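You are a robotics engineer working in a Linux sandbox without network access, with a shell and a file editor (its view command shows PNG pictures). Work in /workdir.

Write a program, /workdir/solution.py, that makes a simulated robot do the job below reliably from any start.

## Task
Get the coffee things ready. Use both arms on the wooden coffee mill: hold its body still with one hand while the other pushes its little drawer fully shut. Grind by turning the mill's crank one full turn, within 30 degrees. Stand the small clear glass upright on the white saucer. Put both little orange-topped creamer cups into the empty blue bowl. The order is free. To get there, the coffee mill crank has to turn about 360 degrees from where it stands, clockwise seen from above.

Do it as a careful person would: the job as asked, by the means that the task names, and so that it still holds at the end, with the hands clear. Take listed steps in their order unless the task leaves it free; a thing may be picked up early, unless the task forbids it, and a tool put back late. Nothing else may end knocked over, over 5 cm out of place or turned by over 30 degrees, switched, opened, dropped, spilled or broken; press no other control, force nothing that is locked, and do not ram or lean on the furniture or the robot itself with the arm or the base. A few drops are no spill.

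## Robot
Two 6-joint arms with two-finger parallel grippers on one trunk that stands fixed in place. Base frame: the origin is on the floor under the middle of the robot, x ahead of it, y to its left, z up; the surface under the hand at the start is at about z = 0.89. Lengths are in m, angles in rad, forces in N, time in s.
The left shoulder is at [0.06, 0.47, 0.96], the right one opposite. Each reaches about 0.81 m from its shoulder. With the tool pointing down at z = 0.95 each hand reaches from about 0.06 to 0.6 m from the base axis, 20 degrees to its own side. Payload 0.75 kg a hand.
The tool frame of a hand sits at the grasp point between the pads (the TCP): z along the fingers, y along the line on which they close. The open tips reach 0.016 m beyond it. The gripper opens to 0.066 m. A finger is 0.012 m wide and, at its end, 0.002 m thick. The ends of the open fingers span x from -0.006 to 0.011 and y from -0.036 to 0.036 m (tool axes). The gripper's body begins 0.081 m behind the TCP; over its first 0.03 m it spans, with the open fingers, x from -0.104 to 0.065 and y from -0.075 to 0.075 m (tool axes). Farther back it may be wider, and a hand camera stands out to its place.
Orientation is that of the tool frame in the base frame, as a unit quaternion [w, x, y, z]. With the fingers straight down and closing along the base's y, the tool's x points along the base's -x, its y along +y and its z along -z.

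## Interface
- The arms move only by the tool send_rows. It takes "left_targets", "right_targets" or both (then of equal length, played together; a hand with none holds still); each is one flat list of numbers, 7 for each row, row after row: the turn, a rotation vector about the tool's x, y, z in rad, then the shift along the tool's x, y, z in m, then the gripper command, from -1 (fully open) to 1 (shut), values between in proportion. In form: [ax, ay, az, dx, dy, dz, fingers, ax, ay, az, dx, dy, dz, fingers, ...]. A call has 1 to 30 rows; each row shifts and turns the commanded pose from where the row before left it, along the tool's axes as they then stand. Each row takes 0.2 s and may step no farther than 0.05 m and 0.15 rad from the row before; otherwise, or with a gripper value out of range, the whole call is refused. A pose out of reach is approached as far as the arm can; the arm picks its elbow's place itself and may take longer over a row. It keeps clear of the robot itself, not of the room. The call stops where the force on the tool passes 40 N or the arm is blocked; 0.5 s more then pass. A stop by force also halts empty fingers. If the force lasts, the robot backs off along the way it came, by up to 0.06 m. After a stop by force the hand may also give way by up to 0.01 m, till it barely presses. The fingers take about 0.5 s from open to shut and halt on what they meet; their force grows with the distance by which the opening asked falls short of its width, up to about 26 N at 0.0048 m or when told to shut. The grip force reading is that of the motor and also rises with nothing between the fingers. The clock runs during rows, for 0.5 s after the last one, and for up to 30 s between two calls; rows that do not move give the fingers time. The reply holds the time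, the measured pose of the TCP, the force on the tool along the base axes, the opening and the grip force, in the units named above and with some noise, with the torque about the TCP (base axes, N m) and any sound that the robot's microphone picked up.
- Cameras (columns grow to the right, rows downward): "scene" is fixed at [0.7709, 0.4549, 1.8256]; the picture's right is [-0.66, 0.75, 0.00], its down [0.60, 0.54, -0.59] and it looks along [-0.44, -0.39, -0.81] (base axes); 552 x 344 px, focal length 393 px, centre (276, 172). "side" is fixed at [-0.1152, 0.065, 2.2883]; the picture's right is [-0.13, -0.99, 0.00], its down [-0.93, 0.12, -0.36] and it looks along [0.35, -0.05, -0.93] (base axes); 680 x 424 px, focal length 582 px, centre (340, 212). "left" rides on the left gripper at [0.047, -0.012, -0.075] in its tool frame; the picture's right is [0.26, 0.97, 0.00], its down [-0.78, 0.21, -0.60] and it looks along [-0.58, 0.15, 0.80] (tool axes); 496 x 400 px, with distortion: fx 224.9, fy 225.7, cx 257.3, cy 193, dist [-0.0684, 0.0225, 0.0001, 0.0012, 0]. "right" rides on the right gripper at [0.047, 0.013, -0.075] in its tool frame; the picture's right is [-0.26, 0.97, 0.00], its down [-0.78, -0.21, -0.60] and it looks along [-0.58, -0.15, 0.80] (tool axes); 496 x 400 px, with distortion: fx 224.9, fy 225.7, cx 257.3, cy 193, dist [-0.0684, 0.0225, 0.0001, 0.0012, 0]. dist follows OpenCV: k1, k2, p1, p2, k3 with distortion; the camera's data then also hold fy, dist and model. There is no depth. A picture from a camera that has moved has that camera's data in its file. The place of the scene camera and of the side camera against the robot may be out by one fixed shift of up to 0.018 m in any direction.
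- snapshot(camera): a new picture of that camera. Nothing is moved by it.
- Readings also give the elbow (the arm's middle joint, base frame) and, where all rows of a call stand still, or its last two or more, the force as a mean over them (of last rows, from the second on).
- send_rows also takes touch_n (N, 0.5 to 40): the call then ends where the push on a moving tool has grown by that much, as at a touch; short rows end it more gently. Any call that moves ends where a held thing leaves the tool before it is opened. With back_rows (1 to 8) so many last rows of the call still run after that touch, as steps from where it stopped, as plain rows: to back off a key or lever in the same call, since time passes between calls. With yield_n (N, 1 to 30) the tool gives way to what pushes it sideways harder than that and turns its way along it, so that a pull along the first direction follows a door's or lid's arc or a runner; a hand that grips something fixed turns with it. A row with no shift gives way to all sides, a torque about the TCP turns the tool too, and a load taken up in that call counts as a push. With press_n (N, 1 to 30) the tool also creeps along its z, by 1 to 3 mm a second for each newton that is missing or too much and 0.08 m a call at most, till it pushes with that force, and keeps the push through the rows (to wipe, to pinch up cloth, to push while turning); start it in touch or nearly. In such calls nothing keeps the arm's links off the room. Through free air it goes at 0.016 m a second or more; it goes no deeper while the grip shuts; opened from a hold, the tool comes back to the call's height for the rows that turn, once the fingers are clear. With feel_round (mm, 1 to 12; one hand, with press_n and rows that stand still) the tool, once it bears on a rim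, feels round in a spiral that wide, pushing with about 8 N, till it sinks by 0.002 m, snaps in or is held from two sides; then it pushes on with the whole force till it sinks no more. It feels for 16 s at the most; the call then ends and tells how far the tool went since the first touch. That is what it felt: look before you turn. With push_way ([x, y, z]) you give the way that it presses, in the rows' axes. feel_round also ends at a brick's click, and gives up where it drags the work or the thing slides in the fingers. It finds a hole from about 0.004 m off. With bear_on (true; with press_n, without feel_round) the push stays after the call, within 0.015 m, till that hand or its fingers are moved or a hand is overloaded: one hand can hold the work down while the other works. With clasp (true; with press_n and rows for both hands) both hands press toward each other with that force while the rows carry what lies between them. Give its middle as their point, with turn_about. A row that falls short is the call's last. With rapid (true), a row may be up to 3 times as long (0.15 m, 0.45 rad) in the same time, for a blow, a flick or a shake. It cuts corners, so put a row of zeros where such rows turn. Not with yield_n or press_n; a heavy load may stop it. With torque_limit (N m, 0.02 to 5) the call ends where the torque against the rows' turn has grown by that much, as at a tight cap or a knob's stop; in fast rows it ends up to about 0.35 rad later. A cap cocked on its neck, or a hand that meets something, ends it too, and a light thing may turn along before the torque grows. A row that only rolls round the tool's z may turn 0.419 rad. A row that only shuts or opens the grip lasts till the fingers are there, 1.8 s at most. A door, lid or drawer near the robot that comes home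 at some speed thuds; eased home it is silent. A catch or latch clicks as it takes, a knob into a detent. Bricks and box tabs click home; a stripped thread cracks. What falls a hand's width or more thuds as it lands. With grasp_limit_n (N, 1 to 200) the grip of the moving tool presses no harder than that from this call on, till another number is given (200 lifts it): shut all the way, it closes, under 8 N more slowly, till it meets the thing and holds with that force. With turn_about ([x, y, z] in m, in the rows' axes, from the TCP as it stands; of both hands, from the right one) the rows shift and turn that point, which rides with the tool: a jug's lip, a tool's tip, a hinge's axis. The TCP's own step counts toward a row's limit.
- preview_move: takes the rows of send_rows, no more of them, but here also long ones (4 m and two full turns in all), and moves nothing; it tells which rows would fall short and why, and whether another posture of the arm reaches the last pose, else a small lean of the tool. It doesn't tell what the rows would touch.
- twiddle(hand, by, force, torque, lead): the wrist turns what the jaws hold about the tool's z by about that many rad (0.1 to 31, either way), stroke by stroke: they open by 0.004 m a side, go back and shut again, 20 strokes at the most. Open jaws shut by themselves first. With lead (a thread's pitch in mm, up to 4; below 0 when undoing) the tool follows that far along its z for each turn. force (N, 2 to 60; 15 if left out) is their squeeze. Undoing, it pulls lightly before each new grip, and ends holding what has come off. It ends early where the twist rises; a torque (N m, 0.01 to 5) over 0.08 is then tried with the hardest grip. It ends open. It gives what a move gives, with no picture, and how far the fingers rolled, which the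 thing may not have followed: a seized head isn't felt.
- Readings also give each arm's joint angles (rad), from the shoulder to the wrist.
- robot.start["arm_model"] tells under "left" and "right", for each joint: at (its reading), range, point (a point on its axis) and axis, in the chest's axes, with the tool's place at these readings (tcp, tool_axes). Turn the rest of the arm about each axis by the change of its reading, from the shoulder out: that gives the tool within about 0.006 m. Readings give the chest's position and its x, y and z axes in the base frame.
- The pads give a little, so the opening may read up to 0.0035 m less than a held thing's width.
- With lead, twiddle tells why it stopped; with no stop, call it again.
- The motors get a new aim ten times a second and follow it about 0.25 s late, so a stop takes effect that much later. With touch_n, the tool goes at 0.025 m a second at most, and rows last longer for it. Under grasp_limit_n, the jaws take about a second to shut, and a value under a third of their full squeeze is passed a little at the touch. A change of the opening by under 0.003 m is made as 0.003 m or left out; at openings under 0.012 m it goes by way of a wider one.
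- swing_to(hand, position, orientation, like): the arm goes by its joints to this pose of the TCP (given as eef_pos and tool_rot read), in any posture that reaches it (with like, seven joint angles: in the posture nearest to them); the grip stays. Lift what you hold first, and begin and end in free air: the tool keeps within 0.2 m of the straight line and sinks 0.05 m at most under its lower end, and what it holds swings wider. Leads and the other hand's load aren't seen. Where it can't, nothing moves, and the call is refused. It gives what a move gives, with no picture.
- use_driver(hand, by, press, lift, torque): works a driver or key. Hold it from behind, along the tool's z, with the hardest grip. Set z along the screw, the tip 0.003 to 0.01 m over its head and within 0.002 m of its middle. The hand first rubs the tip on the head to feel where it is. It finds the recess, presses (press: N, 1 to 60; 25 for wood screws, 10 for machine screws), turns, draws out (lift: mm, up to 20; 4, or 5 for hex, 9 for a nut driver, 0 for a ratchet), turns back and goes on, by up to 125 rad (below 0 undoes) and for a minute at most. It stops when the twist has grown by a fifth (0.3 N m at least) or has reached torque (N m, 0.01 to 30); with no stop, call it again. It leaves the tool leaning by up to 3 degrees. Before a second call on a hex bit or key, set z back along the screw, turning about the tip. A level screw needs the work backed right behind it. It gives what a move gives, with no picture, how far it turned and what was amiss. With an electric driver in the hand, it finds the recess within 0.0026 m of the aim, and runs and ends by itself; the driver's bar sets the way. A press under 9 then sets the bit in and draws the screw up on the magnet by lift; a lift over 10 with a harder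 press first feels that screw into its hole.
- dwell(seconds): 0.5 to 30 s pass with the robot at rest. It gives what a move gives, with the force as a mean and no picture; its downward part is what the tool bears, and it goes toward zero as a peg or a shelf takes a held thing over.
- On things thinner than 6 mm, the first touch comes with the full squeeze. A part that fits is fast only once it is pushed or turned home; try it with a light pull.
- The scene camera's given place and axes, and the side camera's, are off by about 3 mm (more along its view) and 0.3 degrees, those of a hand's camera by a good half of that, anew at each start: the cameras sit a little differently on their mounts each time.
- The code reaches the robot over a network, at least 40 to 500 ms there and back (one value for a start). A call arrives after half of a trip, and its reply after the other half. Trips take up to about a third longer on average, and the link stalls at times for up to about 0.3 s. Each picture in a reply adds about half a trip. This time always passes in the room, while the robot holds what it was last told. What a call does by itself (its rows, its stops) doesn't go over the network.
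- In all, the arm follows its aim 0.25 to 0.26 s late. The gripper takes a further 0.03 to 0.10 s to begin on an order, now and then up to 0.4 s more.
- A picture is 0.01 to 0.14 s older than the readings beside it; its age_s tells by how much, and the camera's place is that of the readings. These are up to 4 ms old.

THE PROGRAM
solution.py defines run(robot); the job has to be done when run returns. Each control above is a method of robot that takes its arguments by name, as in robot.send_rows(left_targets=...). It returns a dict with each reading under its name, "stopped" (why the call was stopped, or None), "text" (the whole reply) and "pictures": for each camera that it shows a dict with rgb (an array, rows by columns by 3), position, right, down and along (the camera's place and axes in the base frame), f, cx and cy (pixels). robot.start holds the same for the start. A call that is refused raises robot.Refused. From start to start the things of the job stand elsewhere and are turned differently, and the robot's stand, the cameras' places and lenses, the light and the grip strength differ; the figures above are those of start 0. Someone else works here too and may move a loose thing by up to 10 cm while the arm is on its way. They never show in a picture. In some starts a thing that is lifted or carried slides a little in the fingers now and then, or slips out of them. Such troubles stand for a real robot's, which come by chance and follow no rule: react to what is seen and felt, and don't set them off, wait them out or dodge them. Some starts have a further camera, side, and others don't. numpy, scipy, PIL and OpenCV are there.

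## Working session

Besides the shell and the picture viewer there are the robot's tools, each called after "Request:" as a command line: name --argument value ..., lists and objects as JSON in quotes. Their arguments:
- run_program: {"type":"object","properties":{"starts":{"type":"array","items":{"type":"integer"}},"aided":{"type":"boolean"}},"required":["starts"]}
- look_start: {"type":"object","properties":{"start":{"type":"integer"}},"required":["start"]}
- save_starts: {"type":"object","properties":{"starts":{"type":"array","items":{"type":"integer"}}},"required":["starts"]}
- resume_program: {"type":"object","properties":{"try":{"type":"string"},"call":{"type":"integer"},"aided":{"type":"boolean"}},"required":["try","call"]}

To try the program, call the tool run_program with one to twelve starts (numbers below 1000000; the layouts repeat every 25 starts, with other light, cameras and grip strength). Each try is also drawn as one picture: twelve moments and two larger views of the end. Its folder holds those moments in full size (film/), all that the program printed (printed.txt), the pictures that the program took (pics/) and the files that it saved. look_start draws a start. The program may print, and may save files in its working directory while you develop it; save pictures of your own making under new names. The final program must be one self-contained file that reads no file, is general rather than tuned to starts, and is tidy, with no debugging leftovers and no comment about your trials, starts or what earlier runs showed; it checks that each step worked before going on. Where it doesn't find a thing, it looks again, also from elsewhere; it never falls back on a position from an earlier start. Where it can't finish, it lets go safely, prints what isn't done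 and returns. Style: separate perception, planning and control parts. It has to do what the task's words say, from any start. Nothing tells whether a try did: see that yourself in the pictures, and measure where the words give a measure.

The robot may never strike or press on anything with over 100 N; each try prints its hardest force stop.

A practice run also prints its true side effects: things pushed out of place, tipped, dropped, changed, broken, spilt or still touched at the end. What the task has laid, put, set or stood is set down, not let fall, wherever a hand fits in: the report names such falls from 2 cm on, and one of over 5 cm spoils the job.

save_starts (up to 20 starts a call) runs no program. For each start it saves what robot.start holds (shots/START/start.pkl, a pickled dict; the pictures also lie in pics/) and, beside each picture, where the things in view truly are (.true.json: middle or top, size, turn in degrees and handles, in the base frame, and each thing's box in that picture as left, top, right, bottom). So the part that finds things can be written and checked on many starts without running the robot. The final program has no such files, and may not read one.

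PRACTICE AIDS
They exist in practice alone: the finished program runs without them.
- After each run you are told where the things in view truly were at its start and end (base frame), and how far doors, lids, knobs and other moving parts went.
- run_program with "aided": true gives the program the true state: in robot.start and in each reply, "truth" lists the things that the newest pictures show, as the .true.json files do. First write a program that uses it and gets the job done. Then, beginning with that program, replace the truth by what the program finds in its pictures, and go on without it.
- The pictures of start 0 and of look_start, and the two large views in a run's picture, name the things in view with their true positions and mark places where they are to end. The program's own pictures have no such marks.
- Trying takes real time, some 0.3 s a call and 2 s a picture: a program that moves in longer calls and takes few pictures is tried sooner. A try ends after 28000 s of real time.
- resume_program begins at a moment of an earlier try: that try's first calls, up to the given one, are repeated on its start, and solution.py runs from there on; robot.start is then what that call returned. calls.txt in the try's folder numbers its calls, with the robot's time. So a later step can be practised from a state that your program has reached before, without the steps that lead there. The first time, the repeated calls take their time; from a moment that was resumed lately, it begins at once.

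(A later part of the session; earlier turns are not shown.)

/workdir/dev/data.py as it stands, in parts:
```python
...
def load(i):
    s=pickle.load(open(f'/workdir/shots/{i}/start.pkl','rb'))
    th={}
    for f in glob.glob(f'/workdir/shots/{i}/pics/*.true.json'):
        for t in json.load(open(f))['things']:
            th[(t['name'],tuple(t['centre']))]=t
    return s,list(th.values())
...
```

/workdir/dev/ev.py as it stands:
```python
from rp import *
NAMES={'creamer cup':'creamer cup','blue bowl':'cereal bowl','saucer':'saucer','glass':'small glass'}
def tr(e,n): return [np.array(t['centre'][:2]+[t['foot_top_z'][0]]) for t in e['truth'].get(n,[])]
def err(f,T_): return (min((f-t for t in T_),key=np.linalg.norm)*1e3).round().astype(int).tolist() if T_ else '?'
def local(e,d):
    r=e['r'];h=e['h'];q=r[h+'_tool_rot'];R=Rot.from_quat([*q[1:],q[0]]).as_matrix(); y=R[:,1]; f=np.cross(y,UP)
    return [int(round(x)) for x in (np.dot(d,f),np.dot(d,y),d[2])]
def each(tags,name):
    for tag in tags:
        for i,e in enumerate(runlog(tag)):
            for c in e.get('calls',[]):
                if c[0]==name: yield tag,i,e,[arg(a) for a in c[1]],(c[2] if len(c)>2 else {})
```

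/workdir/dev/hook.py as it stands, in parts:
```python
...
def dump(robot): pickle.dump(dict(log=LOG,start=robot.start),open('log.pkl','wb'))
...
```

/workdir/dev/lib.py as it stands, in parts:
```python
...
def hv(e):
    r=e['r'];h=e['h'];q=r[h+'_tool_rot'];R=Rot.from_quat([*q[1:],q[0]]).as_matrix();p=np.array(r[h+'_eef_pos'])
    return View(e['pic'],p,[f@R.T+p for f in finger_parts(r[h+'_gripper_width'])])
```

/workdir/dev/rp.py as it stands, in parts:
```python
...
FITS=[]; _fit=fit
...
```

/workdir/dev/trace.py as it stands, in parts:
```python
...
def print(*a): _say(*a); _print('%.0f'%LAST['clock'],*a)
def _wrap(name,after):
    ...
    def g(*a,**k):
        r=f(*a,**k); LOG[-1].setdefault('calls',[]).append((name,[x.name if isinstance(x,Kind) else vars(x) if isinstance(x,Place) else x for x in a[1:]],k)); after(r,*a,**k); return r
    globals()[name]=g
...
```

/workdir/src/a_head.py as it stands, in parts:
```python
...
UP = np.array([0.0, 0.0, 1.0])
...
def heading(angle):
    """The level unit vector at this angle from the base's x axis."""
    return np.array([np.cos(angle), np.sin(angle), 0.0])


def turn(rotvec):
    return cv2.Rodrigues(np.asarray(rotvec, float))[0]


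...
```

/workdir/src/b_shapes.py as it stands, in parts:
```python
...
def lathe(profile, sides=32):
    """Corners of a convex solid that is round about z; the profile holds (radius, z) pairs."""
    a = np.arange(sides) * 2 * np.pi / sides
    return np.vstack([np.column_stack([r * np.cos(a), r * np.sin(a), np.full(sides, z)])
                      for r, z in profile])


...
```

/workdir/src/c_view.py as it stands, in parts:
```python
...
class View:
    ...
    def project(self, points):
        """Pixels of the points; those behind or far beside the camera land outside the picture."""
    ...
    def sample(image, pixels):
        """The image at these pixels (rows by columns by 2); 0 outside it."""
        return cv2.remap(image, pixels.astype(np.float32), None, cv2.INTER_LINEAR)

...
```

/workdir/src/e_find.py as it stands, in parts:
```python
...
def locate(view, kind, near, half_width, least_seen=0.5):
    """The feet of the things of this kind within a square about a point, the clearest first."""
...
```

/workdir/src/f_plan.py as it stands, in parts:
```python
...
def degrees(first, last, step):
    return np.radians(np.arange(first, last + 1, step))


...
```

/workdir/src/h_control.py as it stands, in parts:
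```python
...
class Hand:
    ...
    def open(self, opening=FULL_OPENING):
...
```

View /workdir/runs/016_start3/film.png

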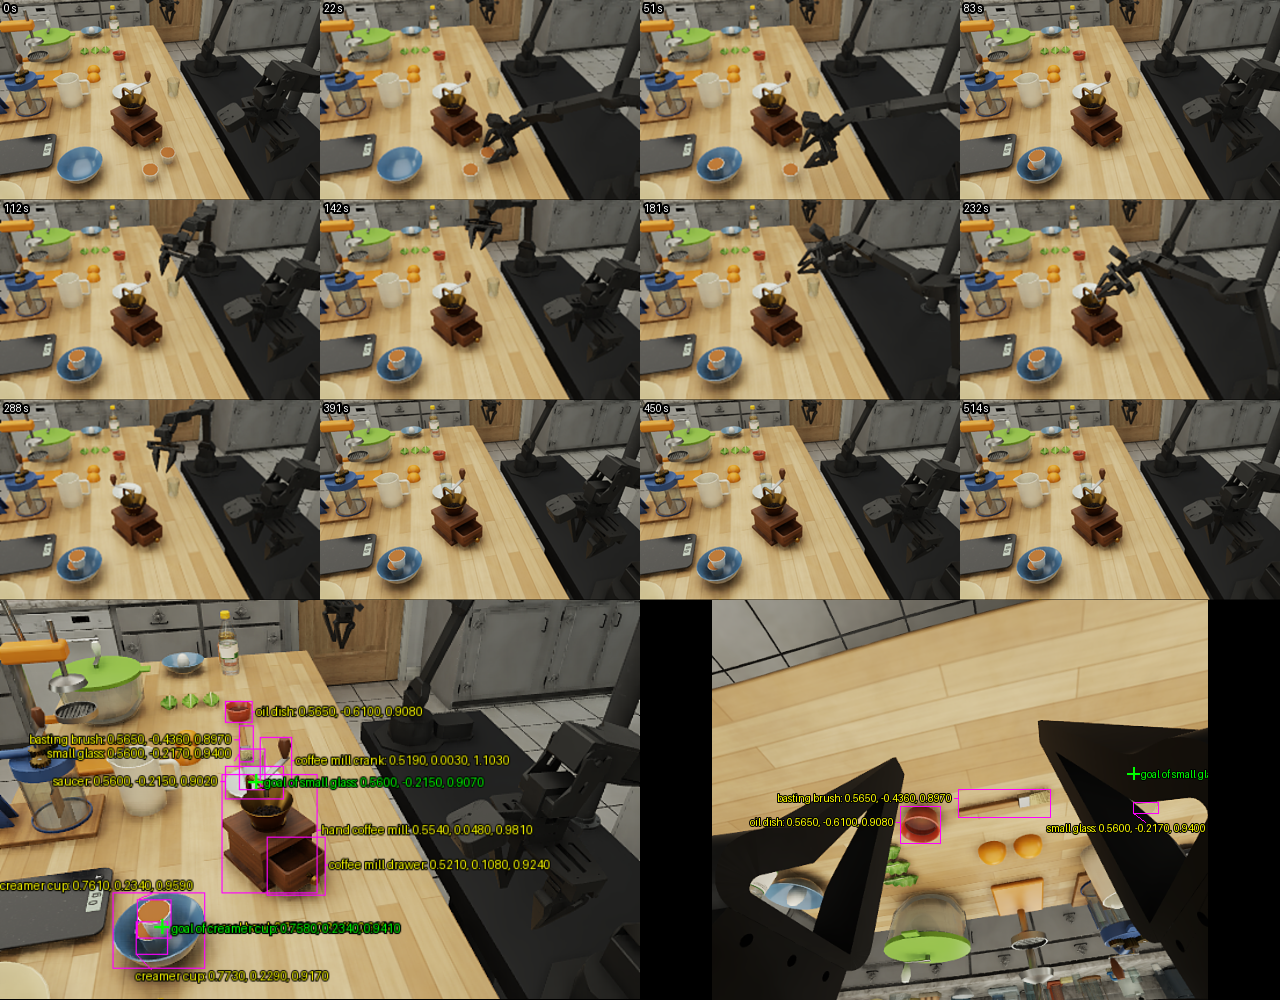

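```bash
cd /workdir/dev && grep -n "saucer\|glass" ../runs/016_start3/trace.txt | head -12; grep -n "saucer\|glass" ../runs/016_start9/trace.txt | head -9; grep "mill" ../runs/016_start6/trace.txt | head -8; sed -i 's/^KINDS=.*/KINDS={k.name:k for k in (CUP,BOWL,SAUCER,GLASS)}; KINDS.update(low=CUP_FROM_LOW_DOWN,on=GLASS_ON_SAUCER)/' rp.py; sed -i "s/\[x.name if isinstance(x,Kind)/[('low' if x is CUP_FROM_LOW_DOWN else 'on' if x is GLASS_ON_SAUCER else x.name) if isinstance(x,Kind)/" trace.py; python rp.py 3 1 16_3:7,12,16,23,24 16_6:7,23 16_9:7,6
```

```text
74: 354 #53 saucer [[0, 1, -5]]
75: 354 #53 glass []
76: 357 #54 glass [[1, 2, 0]]
77: 359 #55 glass [[-3, 6, 2]]
78: 361 #56 glass [[-3, 8, 2]]
80: 372 #57 saucer [[-3, 5, -2]]
82: 387 #58 saucer [[-1, 1, -5]]
83: 387 #58 glass []
84: 387 #58 Setback: the glass doesn't stand on the saucer
85: 395 #61 saucer [[0, 1, -5]]
86: 395 #61 glass []
87: 397 #62 glass []
63: 329 #44 saucer [[-5, -1, 0]]
64: 329 #44 glass []
65: 332 #45 glass [[-5, -2, 3]]
66: 334 #46 glass [[-6, -2, 3]]
67: 336 #47 glass [[-6, -2, 1]]
69: 348 #48 saucer [[-6, -1, -2]]
71: 362 #49 saucer [[-5, -1, 0]]
72: 362 #49 glass []
73: 362 #49 Setback: the glass doesn't stand on the saucer
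 115 #20 mill ([4, -2, -1], 'yaw 121 dr 58.9/60.0')
 118 #21 mill ([3, 0, 4], 'yaw 121 dr 58.9/60.0')
 124 #23 mill None
 124 #23 Setback: the coffee mill is no longer in front of the hand
 130 #24 mill ([5, -2, -1], 'yaw 121 dr 59.2/60.0')
 133 #25 mill ([3, 0, 4], 'yaw 121 dr 59.2/60.0')
 138 #27 mill None
 138 #27 Setback: the coffee mill is no longer in front of the hand
16_3 7 [('locate', True), ('locate_in_bowl', False)] [('1.00 1.00', [-0.2, 3.6, 0.0], [-17.0, 0.0, 3.0])]
16_3 12 [('locate', True), ('locate_in_bowl', False)] [('0.81 0.93', [-0.2, 3.4, 0.1], [-14.0, 1.0, 4.0])]
16_3 16 [('locate', True)] [('0.86 1.00', [-0.3, 11.5, 0.0], [-77.0, -15.0, 13.0]), ('0.78 0.77', [3.9, -4.1, 0.3], [29.0, 22.0, 0.0])]
16_3 23 [('locate_mill', False)] [('0.44 0.33', [-2.6, 1.2, 0.1], [-1.0, 4.0, -8.0])]
16_3 24 [('locate_mill', True)] [('0.83 0.94', [-0.3, 0.5, 0.2], [-2.0, -1.0, 1.0])]
16_6 7 [('locate', True), ('locate_in_bowl', False)] [('1.00 1.00', [-0.5, 0.5, -0.0], [7.0, -0.0, -6.0])]
16_6 23 [('locate_mill', False)] [('0.46 0.49', [0.2, -0.8, 0.2], [-1.0, -6.0, 10.0])]
16_9 7 [('locate', True), ('locate_in_bowl', False)] [('1.00 0.97', [1.2, -0.1, 0.0], [6.0, -2.0, -2.0])]
16_9 6 [('locate', True)] [('0.82 0.83', [1.8, -0.3, 0.2], [-1.0, -1.0, 1.0])]
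```

View /workdir/dev/m.png

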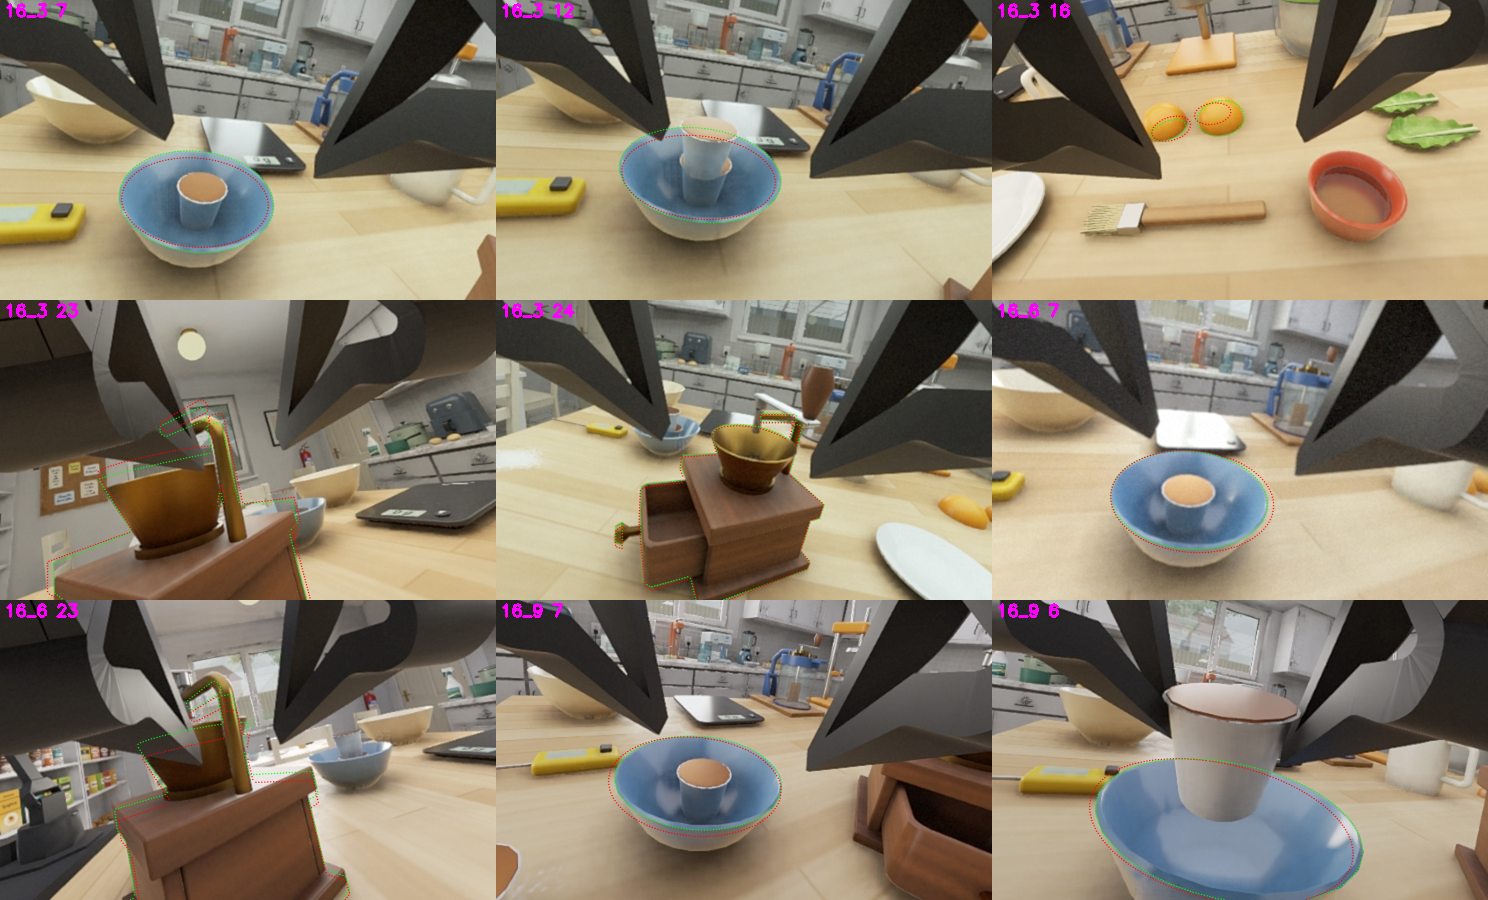

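```bash
cd /workdir/dev && python - <<'E'
import pickle
# relabel the calls of run 016 with the close-up kinds
import glob
for f in glob.glob('/workdir/runs/01[3-6]_*/log.pkl'):
    d=pickle.load(open(f,'rb'))
    for e in d['log']:
        for k,c in enumerate(e.get('calls',[])):
            if c[0]=='locate' and c[1][2]==0.025:
                if c[1][0]=='creamer cup': c[1][0]='low'
                elif c[1][0]=='glass' and k>0: c[1][0]='on'
    pickle.dump(d,open(f,'wb'))
E
python rp.py 3 1 16_3:58,53 16_9:49,44 16_0:-1; grep -n "glass" ../runs/016_start[06]/trace.txt
cat > t23.py <<'E'
from ev import *
for tag,i,e,a,k in each(sys.argv[1:],'locate'):
    if a[0].name!='creamer cup': continue
    v=hv(e); FITS.clear(); lib.locate(v,*a,**k)
    sh=cv2.GaussianBlur(v.rgb,(0,0),.7)/v.table
    for m,f,p in FITS:
        if f.support<.55 or f.seen<.5: continue
        foot=f.place.foot; b=np.arctan2(*(v.position-foot)[1::-1])
        pts=np.array([foot+heading(b+s)*np.interp(z,(0,.042),(.017,.024))+z*UP for s in (-.7,0,.7) for z in (.012,.02,.028)])
        lid=foot+lathe(((.012,.042),),8)
        o=[]
        for P in (pts,lid):
            P=(P-v.tcp)@turn(f.skew)+v.tcp
            c=np.median(v.sample(sh,v.project(P)[None])[0],0); o.append('L%.2f r%.2f b%.2f'%(np.log(c[1]),np.log(c[0]/c[1]),np.log(c[2]/c[1])))
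        d=np.linalg.norm(err(foot,tr(e,'creamer cup')))
        print(tag,i,a[2],'%.0f'%d,'%.2f'%f.support,'skew %.1f'%np.degrees(np.linalg.norm(f.skew)),'slant %.0f'%np.degrees(np.arccos((v.position-foot)[2]/np.linalg.norm(v.position-foot))),o)
E
python t23.py 16_0 16_3 16_6 16_9
```

```text
16_3 58 [('locate', True), ('locate', False)] [('1.00 0.98', [1.3, 2.9, 0.0], [-6.0, 0.0, -5.0]), ('0.91 0.48', [3.8, -0.1, 0.4], [1.0, 9.0, 2.0])]
16_3 53 [('locate', True), ('locate', False)] [('1.00 1.00', [1.4, 2.9, -0.2], [-3.0, 5.0, -5.0])]
16_9 49 [('locate', True), ('locate', False)] [('1.00 1.00', [-0.3, 0.8, 0.2], [-3.0, -4.0, -0.0]), ('0.87 0.46', [-0.3, -0.6, 0.0], [-2.0, -3.0, 8.0])]
16_9 44 [('locate', True), ('locate', False)] [('1.00 0.81', [-0.3, 0.7, 0.4], [3.0, -2.0, -0.0])]
16_0 -1 [('locate', True), ('locate', True)] [('1.00 0.96', [-1.0, 2.3, 0.0], [-10.0, 0.0, 3.0]), ('0.91 0.71', [2.5, -1.4, 0.2], [3.0, 4.0, 3.0])]
../runs/016_start0/trace.txt:54: 374 #38 glass []
../runs/016_start0/trace.txt:55: 377 #39 glass [[-3, 0, 7]]
../runs/016_start0/trace.txt:56: 380 #40 glass [[-6, 0, 8]]
../runs/016_start0/trace.txt:57: 382 #41 glass [[-5, 1, 7]]
../runs/016_start0/trace.txt:62: 415 #43 glass [[6, 8, 13]]
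../runs/016_start6/trace.txt:72: 323 #50 glass []
../runs/016_start6/trace.txt:73: 324 #51 glass [[-2, 0, 1]]
../runs/016_start6/trace.txt:74: 327 #52 glass [[-1, -5, 2]]
../runs/016_start6/trace.txt:75: 329 #53 glass [[2, -6, -1]]
../runs/016_start6/trace.txt:80: 352 #55 glass [[1, 0, 7]]
16_0 3 0.12 4 1.00 skew 1.6 slant 29 ['L-0.24 r0.06 b-0.06', 'L-0.27 r0.24 b-0.44']
16_0 4 0.025 2 1.00 skew 1.5 slant 39 ['L-0.36 r0.07 b-0.06', 'L-0.29 r0.24 b-0.34']
16_0 5 0.025 1 1.00 skew 1.6 slant 40 ['L-0.38 r0.07 b-0.07', 'L-0.28 r0.23 b-0.29']
16_0 8 0.12 2 1.00 skew 1.6 slant 30 ['L-0.18 r0.05 b-0.03', 'L-0.29 r0.25 b-0.45']
16_0 9 0.025 1 1.00 skew 1.7 slant 39 ['L-0.35 r0.08 b-0.08', 'L-0.32 r0.25 b-0.33']
16_0 10 0.025 1 1.00 skew 2.0 slant 40 ['L-0.42 r0.09 b-0.09', 'L-0.32 r0.25 b-0.31']
16_3 3 0.12 7 1.00 skew 3.0 slant 29 ['L-0.30 r0.06 b-0.09', 'L-0.36 r0.31 b-0.48']
16_3 3 0.12 10 1.00 skew 3.0 slant 41 ['L-0.46 r0.09 b-0.08', 'L-0.48 r0.34 b-0.39']
16_3 4 0.025 16 1.00 skew 0.7 slant 47 ['L-0.47 r0.04 b-0.01', 'L-0.60 r0.32 b-0.22']
16_3 5 0.025 15 0.97 skew 0.5 slant 52 ['L-0.50 r0.04 b-0.01', 'L-0.74 r0.29 b-0.14']
16_3 8 0.12 7 1.00 skew 2.5 slant 30 ['L-0.22 r0.01 b-0.02', 'L-0.35 r0.30 b-0.47']
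16_3 9 0.025 13 1.00 skew 2.0 slant 47 ['L-0.50 r0.07 b-0.03', 'L-0.58 r0.32 b-0.25']
16_3 10 0.025 13 0.89 skew 1.9 slant 51 ['L-0.53 r0.05 b-0.01', 'L-0.65 r0.29 b-0.14']
16_3 16 0.12 750 0.86 skew 11.5 slant 40 ['L0.03 r-0.02 b0.02', 'L-0.19 r0.24 b-0.98']
16_3 16 0.12 649 0.78 skew 5.6 slant 52 ['L0.07 r-0.03 b0.04', 'L-0.53 r0.43 b-1.38']
16_3 17 0.12 682 0.75 skew 8.5 slant 39 ['L0.03 r-0.02 b0.03', 'L-0.21 r0.24 b-0.94']
16_3 17 0.12 736 0.82 skew 9.8 slant 36 ['L-0.01 r-0.01 b0.01', 'L-0.20 r0.24 b-1.00']
16_3 19 0.12 730 0.81 skew 9.2 slant 35 ['L-0.04 r0.01 b-0.02', 'L-0.22 r0.25 b-1.02']
16_3 19 0.12 675 0.76 skew 8.4 slant 37 ['L-0.00 r-0.01 b0.01', 'L-0.21 r0.24 b-0.93']
16_6 3 0.12 5 1.00 skew 0.6 slant 29 ['L-0.26 r0.05 b-0.05', 'L-0.46 r0.34 b-0.39']
16_6 4 0.025 3 1.00 skew 0.9 slant 52 ['L-0.55 r0.07 b-0.01', 'L-0.87 r0.34 b-0.18']
16_6 5 0.025 3 1.00 skew 0.9 slant 56 ['L-0.63 r0.10 b-0.05', 'L-0.88 r0.24 b-0.06']
16_6 8 0.12 5 1.00 skew 0.6 slant 30 ['L-0.09 r0.00 b-0.02', 'L-0.45 r0.34 b-0.41']
16_6 9 0.025 4 1.00 skew 0.1 slant 53 ['L-0.34 r0.03 b0.01', 'L-0.73 r0.31 b-0.13']
16_6 10 0.025 3 0.90 skew 0.3 slant 57 ['L-0.37 r0.04 b0.01', 'L-0.67 r0.18 b0.01']
16_6 16 0.12 674 0.85 skew 9.8 slant 38 ['L-0.07 r-0.00 b-0.02', 'L-0.27 r0.29 b-1.01']
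16_6 17 0.12 620 0.89 skew 12.1 slant 44 ['L0.00 r-0.01 b0.01', 'L-0.31 r0.31 b-0.96']
16_6 17 0.12 667 0.84 skew 11.0 slant 41 ['L-0.05 r0.01 b-0.02', 'L-0.27 r0.30 b-0.98']
16_6 19 0.12 605 0.78 skew 9.5 slant 44 ['L0.01 r-0.00 b0.01', 'L-0.36 r0.34 b-1.00']
16_6 19 0.12 664 0.84 skew 11.1 slant 41 ['L-0.02 r-0.00 b-0.00', 'L-0.28 r0.30 b-0.98']
16_9 3 0.12 2 1.00 skew 0.4 slant 27 ['L-0.06 r-0.03 b0.06', 'L-0.41 r0.34 b-0.43']
16_9 4 0.025 3 0.92 skew 3.0 slant 46 ['L-0.31 r0.01 b0.03', 'L-0.68 r0.37 b-0.23']
16_9 5 0.025 1 0.81 skew 1.3 slant 49 ['L-0.33 r0.01 b0.05', 'L-0.79 r0.34 b-0.16']
16_9 8 0.12 3 1.00 skew 0.5 slant 37 ['L-0.31 r0.04 b-0.02', 'L-0.49 r0.35 b-0.38']
16_9 9 0.025 3 0.95 skew 1.4 slant 47 ['L-0.46 r0.07 b-0.01', 'L-0.09 r0.14 b-0.13']
16_9 10 0.025 2 0.72 skew 1.7 slant 47 ['L-0.45 r0.05 b0.00', 'L0.06 r0.06 b-0.05']
16_9 16 0.12 724 0.88 skew 3.9 slant 63 ['L-0.08 r0.04 b-0.07', 'L-0.81 r0.47 b-0.92']
16_9 16 0.12 677 0.77 skew 4.5 slant 63 ['L-0.01 r-0.00 b0.01', 'L-0.73 r0.45 b-0.91']
16_9 16 0.12 702 0.71 skew 6.7 slant 40 ['L-0.00 r0.00 b-0.00', 'L-0.28 r0.28 b-0.85']
16_9 17 0.12 562 0.78 skew 6.4 slant 67 ['L-0.35 r0.08 b-0.14', 'L-1.43 r0.41 b-0.43']
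16_9 17 0.12 656 0.79 skew 8.4 slant 59 ['L-0.21 r0.05 b-0.03', 'L-0.85 r0.48 b-0.88']
16_9 19 0.12 674 0.72 skew 6.2 slant 63 ['L0.14 r-0.06 b0.12', 'L-0.57 r0.41 b-0.82']
16_9 19 0.12 701 0.68 skew 4.4 slant 62 ['L0.07 r-0.02 b0.06', 'L-0.32 r0.28 b-0.55']
```

View /workdir/dev/m.png

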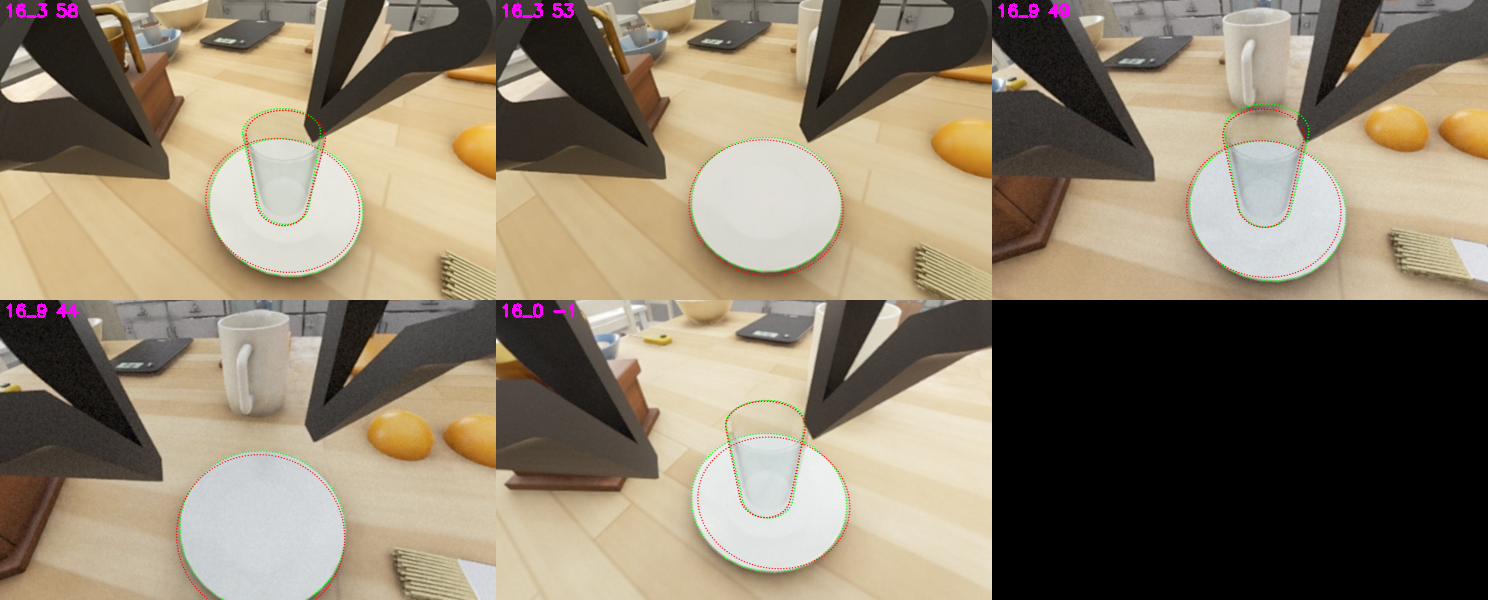

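```bash
cd /workdir && grep -h -o "out of reach.*" runs/*/printed.txt runs/*/trace.txt runs/*/calls.txt 2>/dev/null | cut -c1-260 | sort | uniq -c | sort -rn | head -12; head -c 900 runs/016_start3/calls.txt; cd dev; python - <<'E'
import pickle,glob,numpy as np
np.set_printoptions(precision=3,suppress=True,linewidth=200)
for f in sorted(glob.glob('/workdir/runs/*/moves.pkl')):
    M=pickle.load(open(f,'rb'))
    for i,m in enumerate(M):
        if any('out of reach' in x for x in m['extra']):
            print(f[14:25],' '.join(m['extra'])[55:260])
            for n in [m]+[k for k in M[i+1:] if k['side']==m['side']][:2]:
                print('    ',n['t'],n['n'],'err',((n['pos']-n['aim'][0])*1e3).round(),'lead',((n['cmd']-n['aim'][0])*1e3).round(),np.degrees([n['yaw']-n['aim'][1],n['tilt']-n['aim'][2]]).round(1),n['q'])
E
```

```text
      3 out of reach, approached as far as the arm can: row 1 (row 1: the arm can't take that pose from this posture; short by 0.0 m and 0.07 rad)"]
1 0.1 s snapshot
2 0.5 s snapshot
3 8.5 s send_rows
4 8.7 s snapshot
5 11.3 s send_rows
6 11.5 s snapshot
7 16.0 s send_rows
8 16.2 s snapshot
9 17.9 s send_rows
10 18.1 s snapshot
11 19.6 s send_rows
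12 20.9 s send_rows
13 22.3 s send_rows
14 24.7 s send_rows
15 26.0 s send_rows
16 30.9 s send_rows
17 31.2 s snapshot
18 33.9 s send_rows
19 35.3 s send_rows
20 36.4 s send_rows
21 38.4 s send_rows
22 40.8 s send_rows
23 42.3 s send_rows
24 43.2 s send_rows
25 44.2 s send_rows
26 44.4 s snapshot
27 46.6 s send_rows
28 46.8 s snapshot
29 50.9 s send_rows
30 51.1 s snapshot
31 52.5 s send_rows
32 52.8 s snapshot
33 53.9 s send_rows
34 55.2 s send_rows
35 57.0 s send_rows
36 58.4 s send_rows
37 60.7 s send_rows
38 62.1 s send_rows
39 66.2 s send_rows
40 66.4 s snapshot
41 69.2 s send_rows
42 70.8 s send_rows
43 72.3 s send_rows
44 73.4 s send_rows
45 76.1 s send_rows
46 77.9 s send_rows
47 78014_start0/ an: row 4 (row 4: joint 5 at its end (1 is at the shoulder); short by 0.01 m and 0.0 rad) right joints allow a turn about the tool's z of: [2.967, -2.967]
     44.2 6 err [  0.   0. -30.] lead [ 2. -0.  0.] [0.  0.3] [0.0, -0.201, 0.0, 1.155, 0.0, 2.19, -0.003]
     50.8 15 err [  1.  -4. -32.] lead [0. 1. 3.] [-0.2 -0.4] [1.246, 0.197, 0.0, 1.417, -0.504, 1.026, 0.836]
     52.0 1 err [  1.  -3. -32.] lead [0. 1. 3.] [-0.2 -0.2] [1.248, 0.201, 0.0, 1.415, -0.508, 1.023, 0.84]
016_start3/ n: row 1 (row 1: the arm can't take that pose from this posture; short by 0.0 m and 0.07 rad)
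     38.4 1 err [ 4.  1. 24.] lead [-1.  0. -1.] [-1.   2.5] [0.328, 0.853, 0.0, 0.923, 0.016, 0.276, -0.051]
     40.8 8 err [ -7.  -0. -32.] lead [-4.  1. 25.] [0.1 0.3] [0.326, 0.677, 0.0, 1.143, 0.075, 0.229, -0.082]
     42.3 4 err [ -7.   1. -30.] lead [-1.  0. 29.] [0.5 1. ] [0.326, 0.525, 0.0, 1.166, 0.161, 0.75, -0.25]
016_start6/ n: row 1 (row 1: the arm can't take that pose from this posture; short by 0.0 m and 0.07 rad)
     41.6 1 err [ 2.  0. 25.] lead [-1.  0. -1.] [-0.1  2.3] [0.353, 0.857, 0.0, 0.92, -0.007, 0.323, -0.003]
     43.9 8 err [ -6.   1. -29.] lead [-3.  1. 25.] [0.2 0.5] [0.356, 0.682, 0.0, 1.129, -0.017, 0.278, 0.017]
     45.4 4 err [ -2.   0. -20.] lead [-1.  1. 28.] [0.3 2.4] [0.344, 0.508, 0.0, 1.171, 0.173, 0.738, -0.262]
016_start9/ n: row 1 (row 1: the arm can't take that pose from this posture; short by 0.0 m and 0.07 rad)
     71.9 1 err [ 5.  1. 20.] lead [-1.  1. -1.] [0.5 2.2] [0.499, 0.852, 0.0, 0.859, -0.014, 0.48, 0.021]
     74.2 8 err [ -7.   1. -26.] lead [-3.  2. 25.] [-0.1  0.1] [0.504, 0.675, 0.0, 1.045, -0.023, 0.464, 0.028]
     75.5 3 err [ -6.  -1. -25.] lead [-4.  2. 20.] [-0.   0.7] [0.496, 0.471, 0.0, 1.234, 0.168, 0.742, -0.262]
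```

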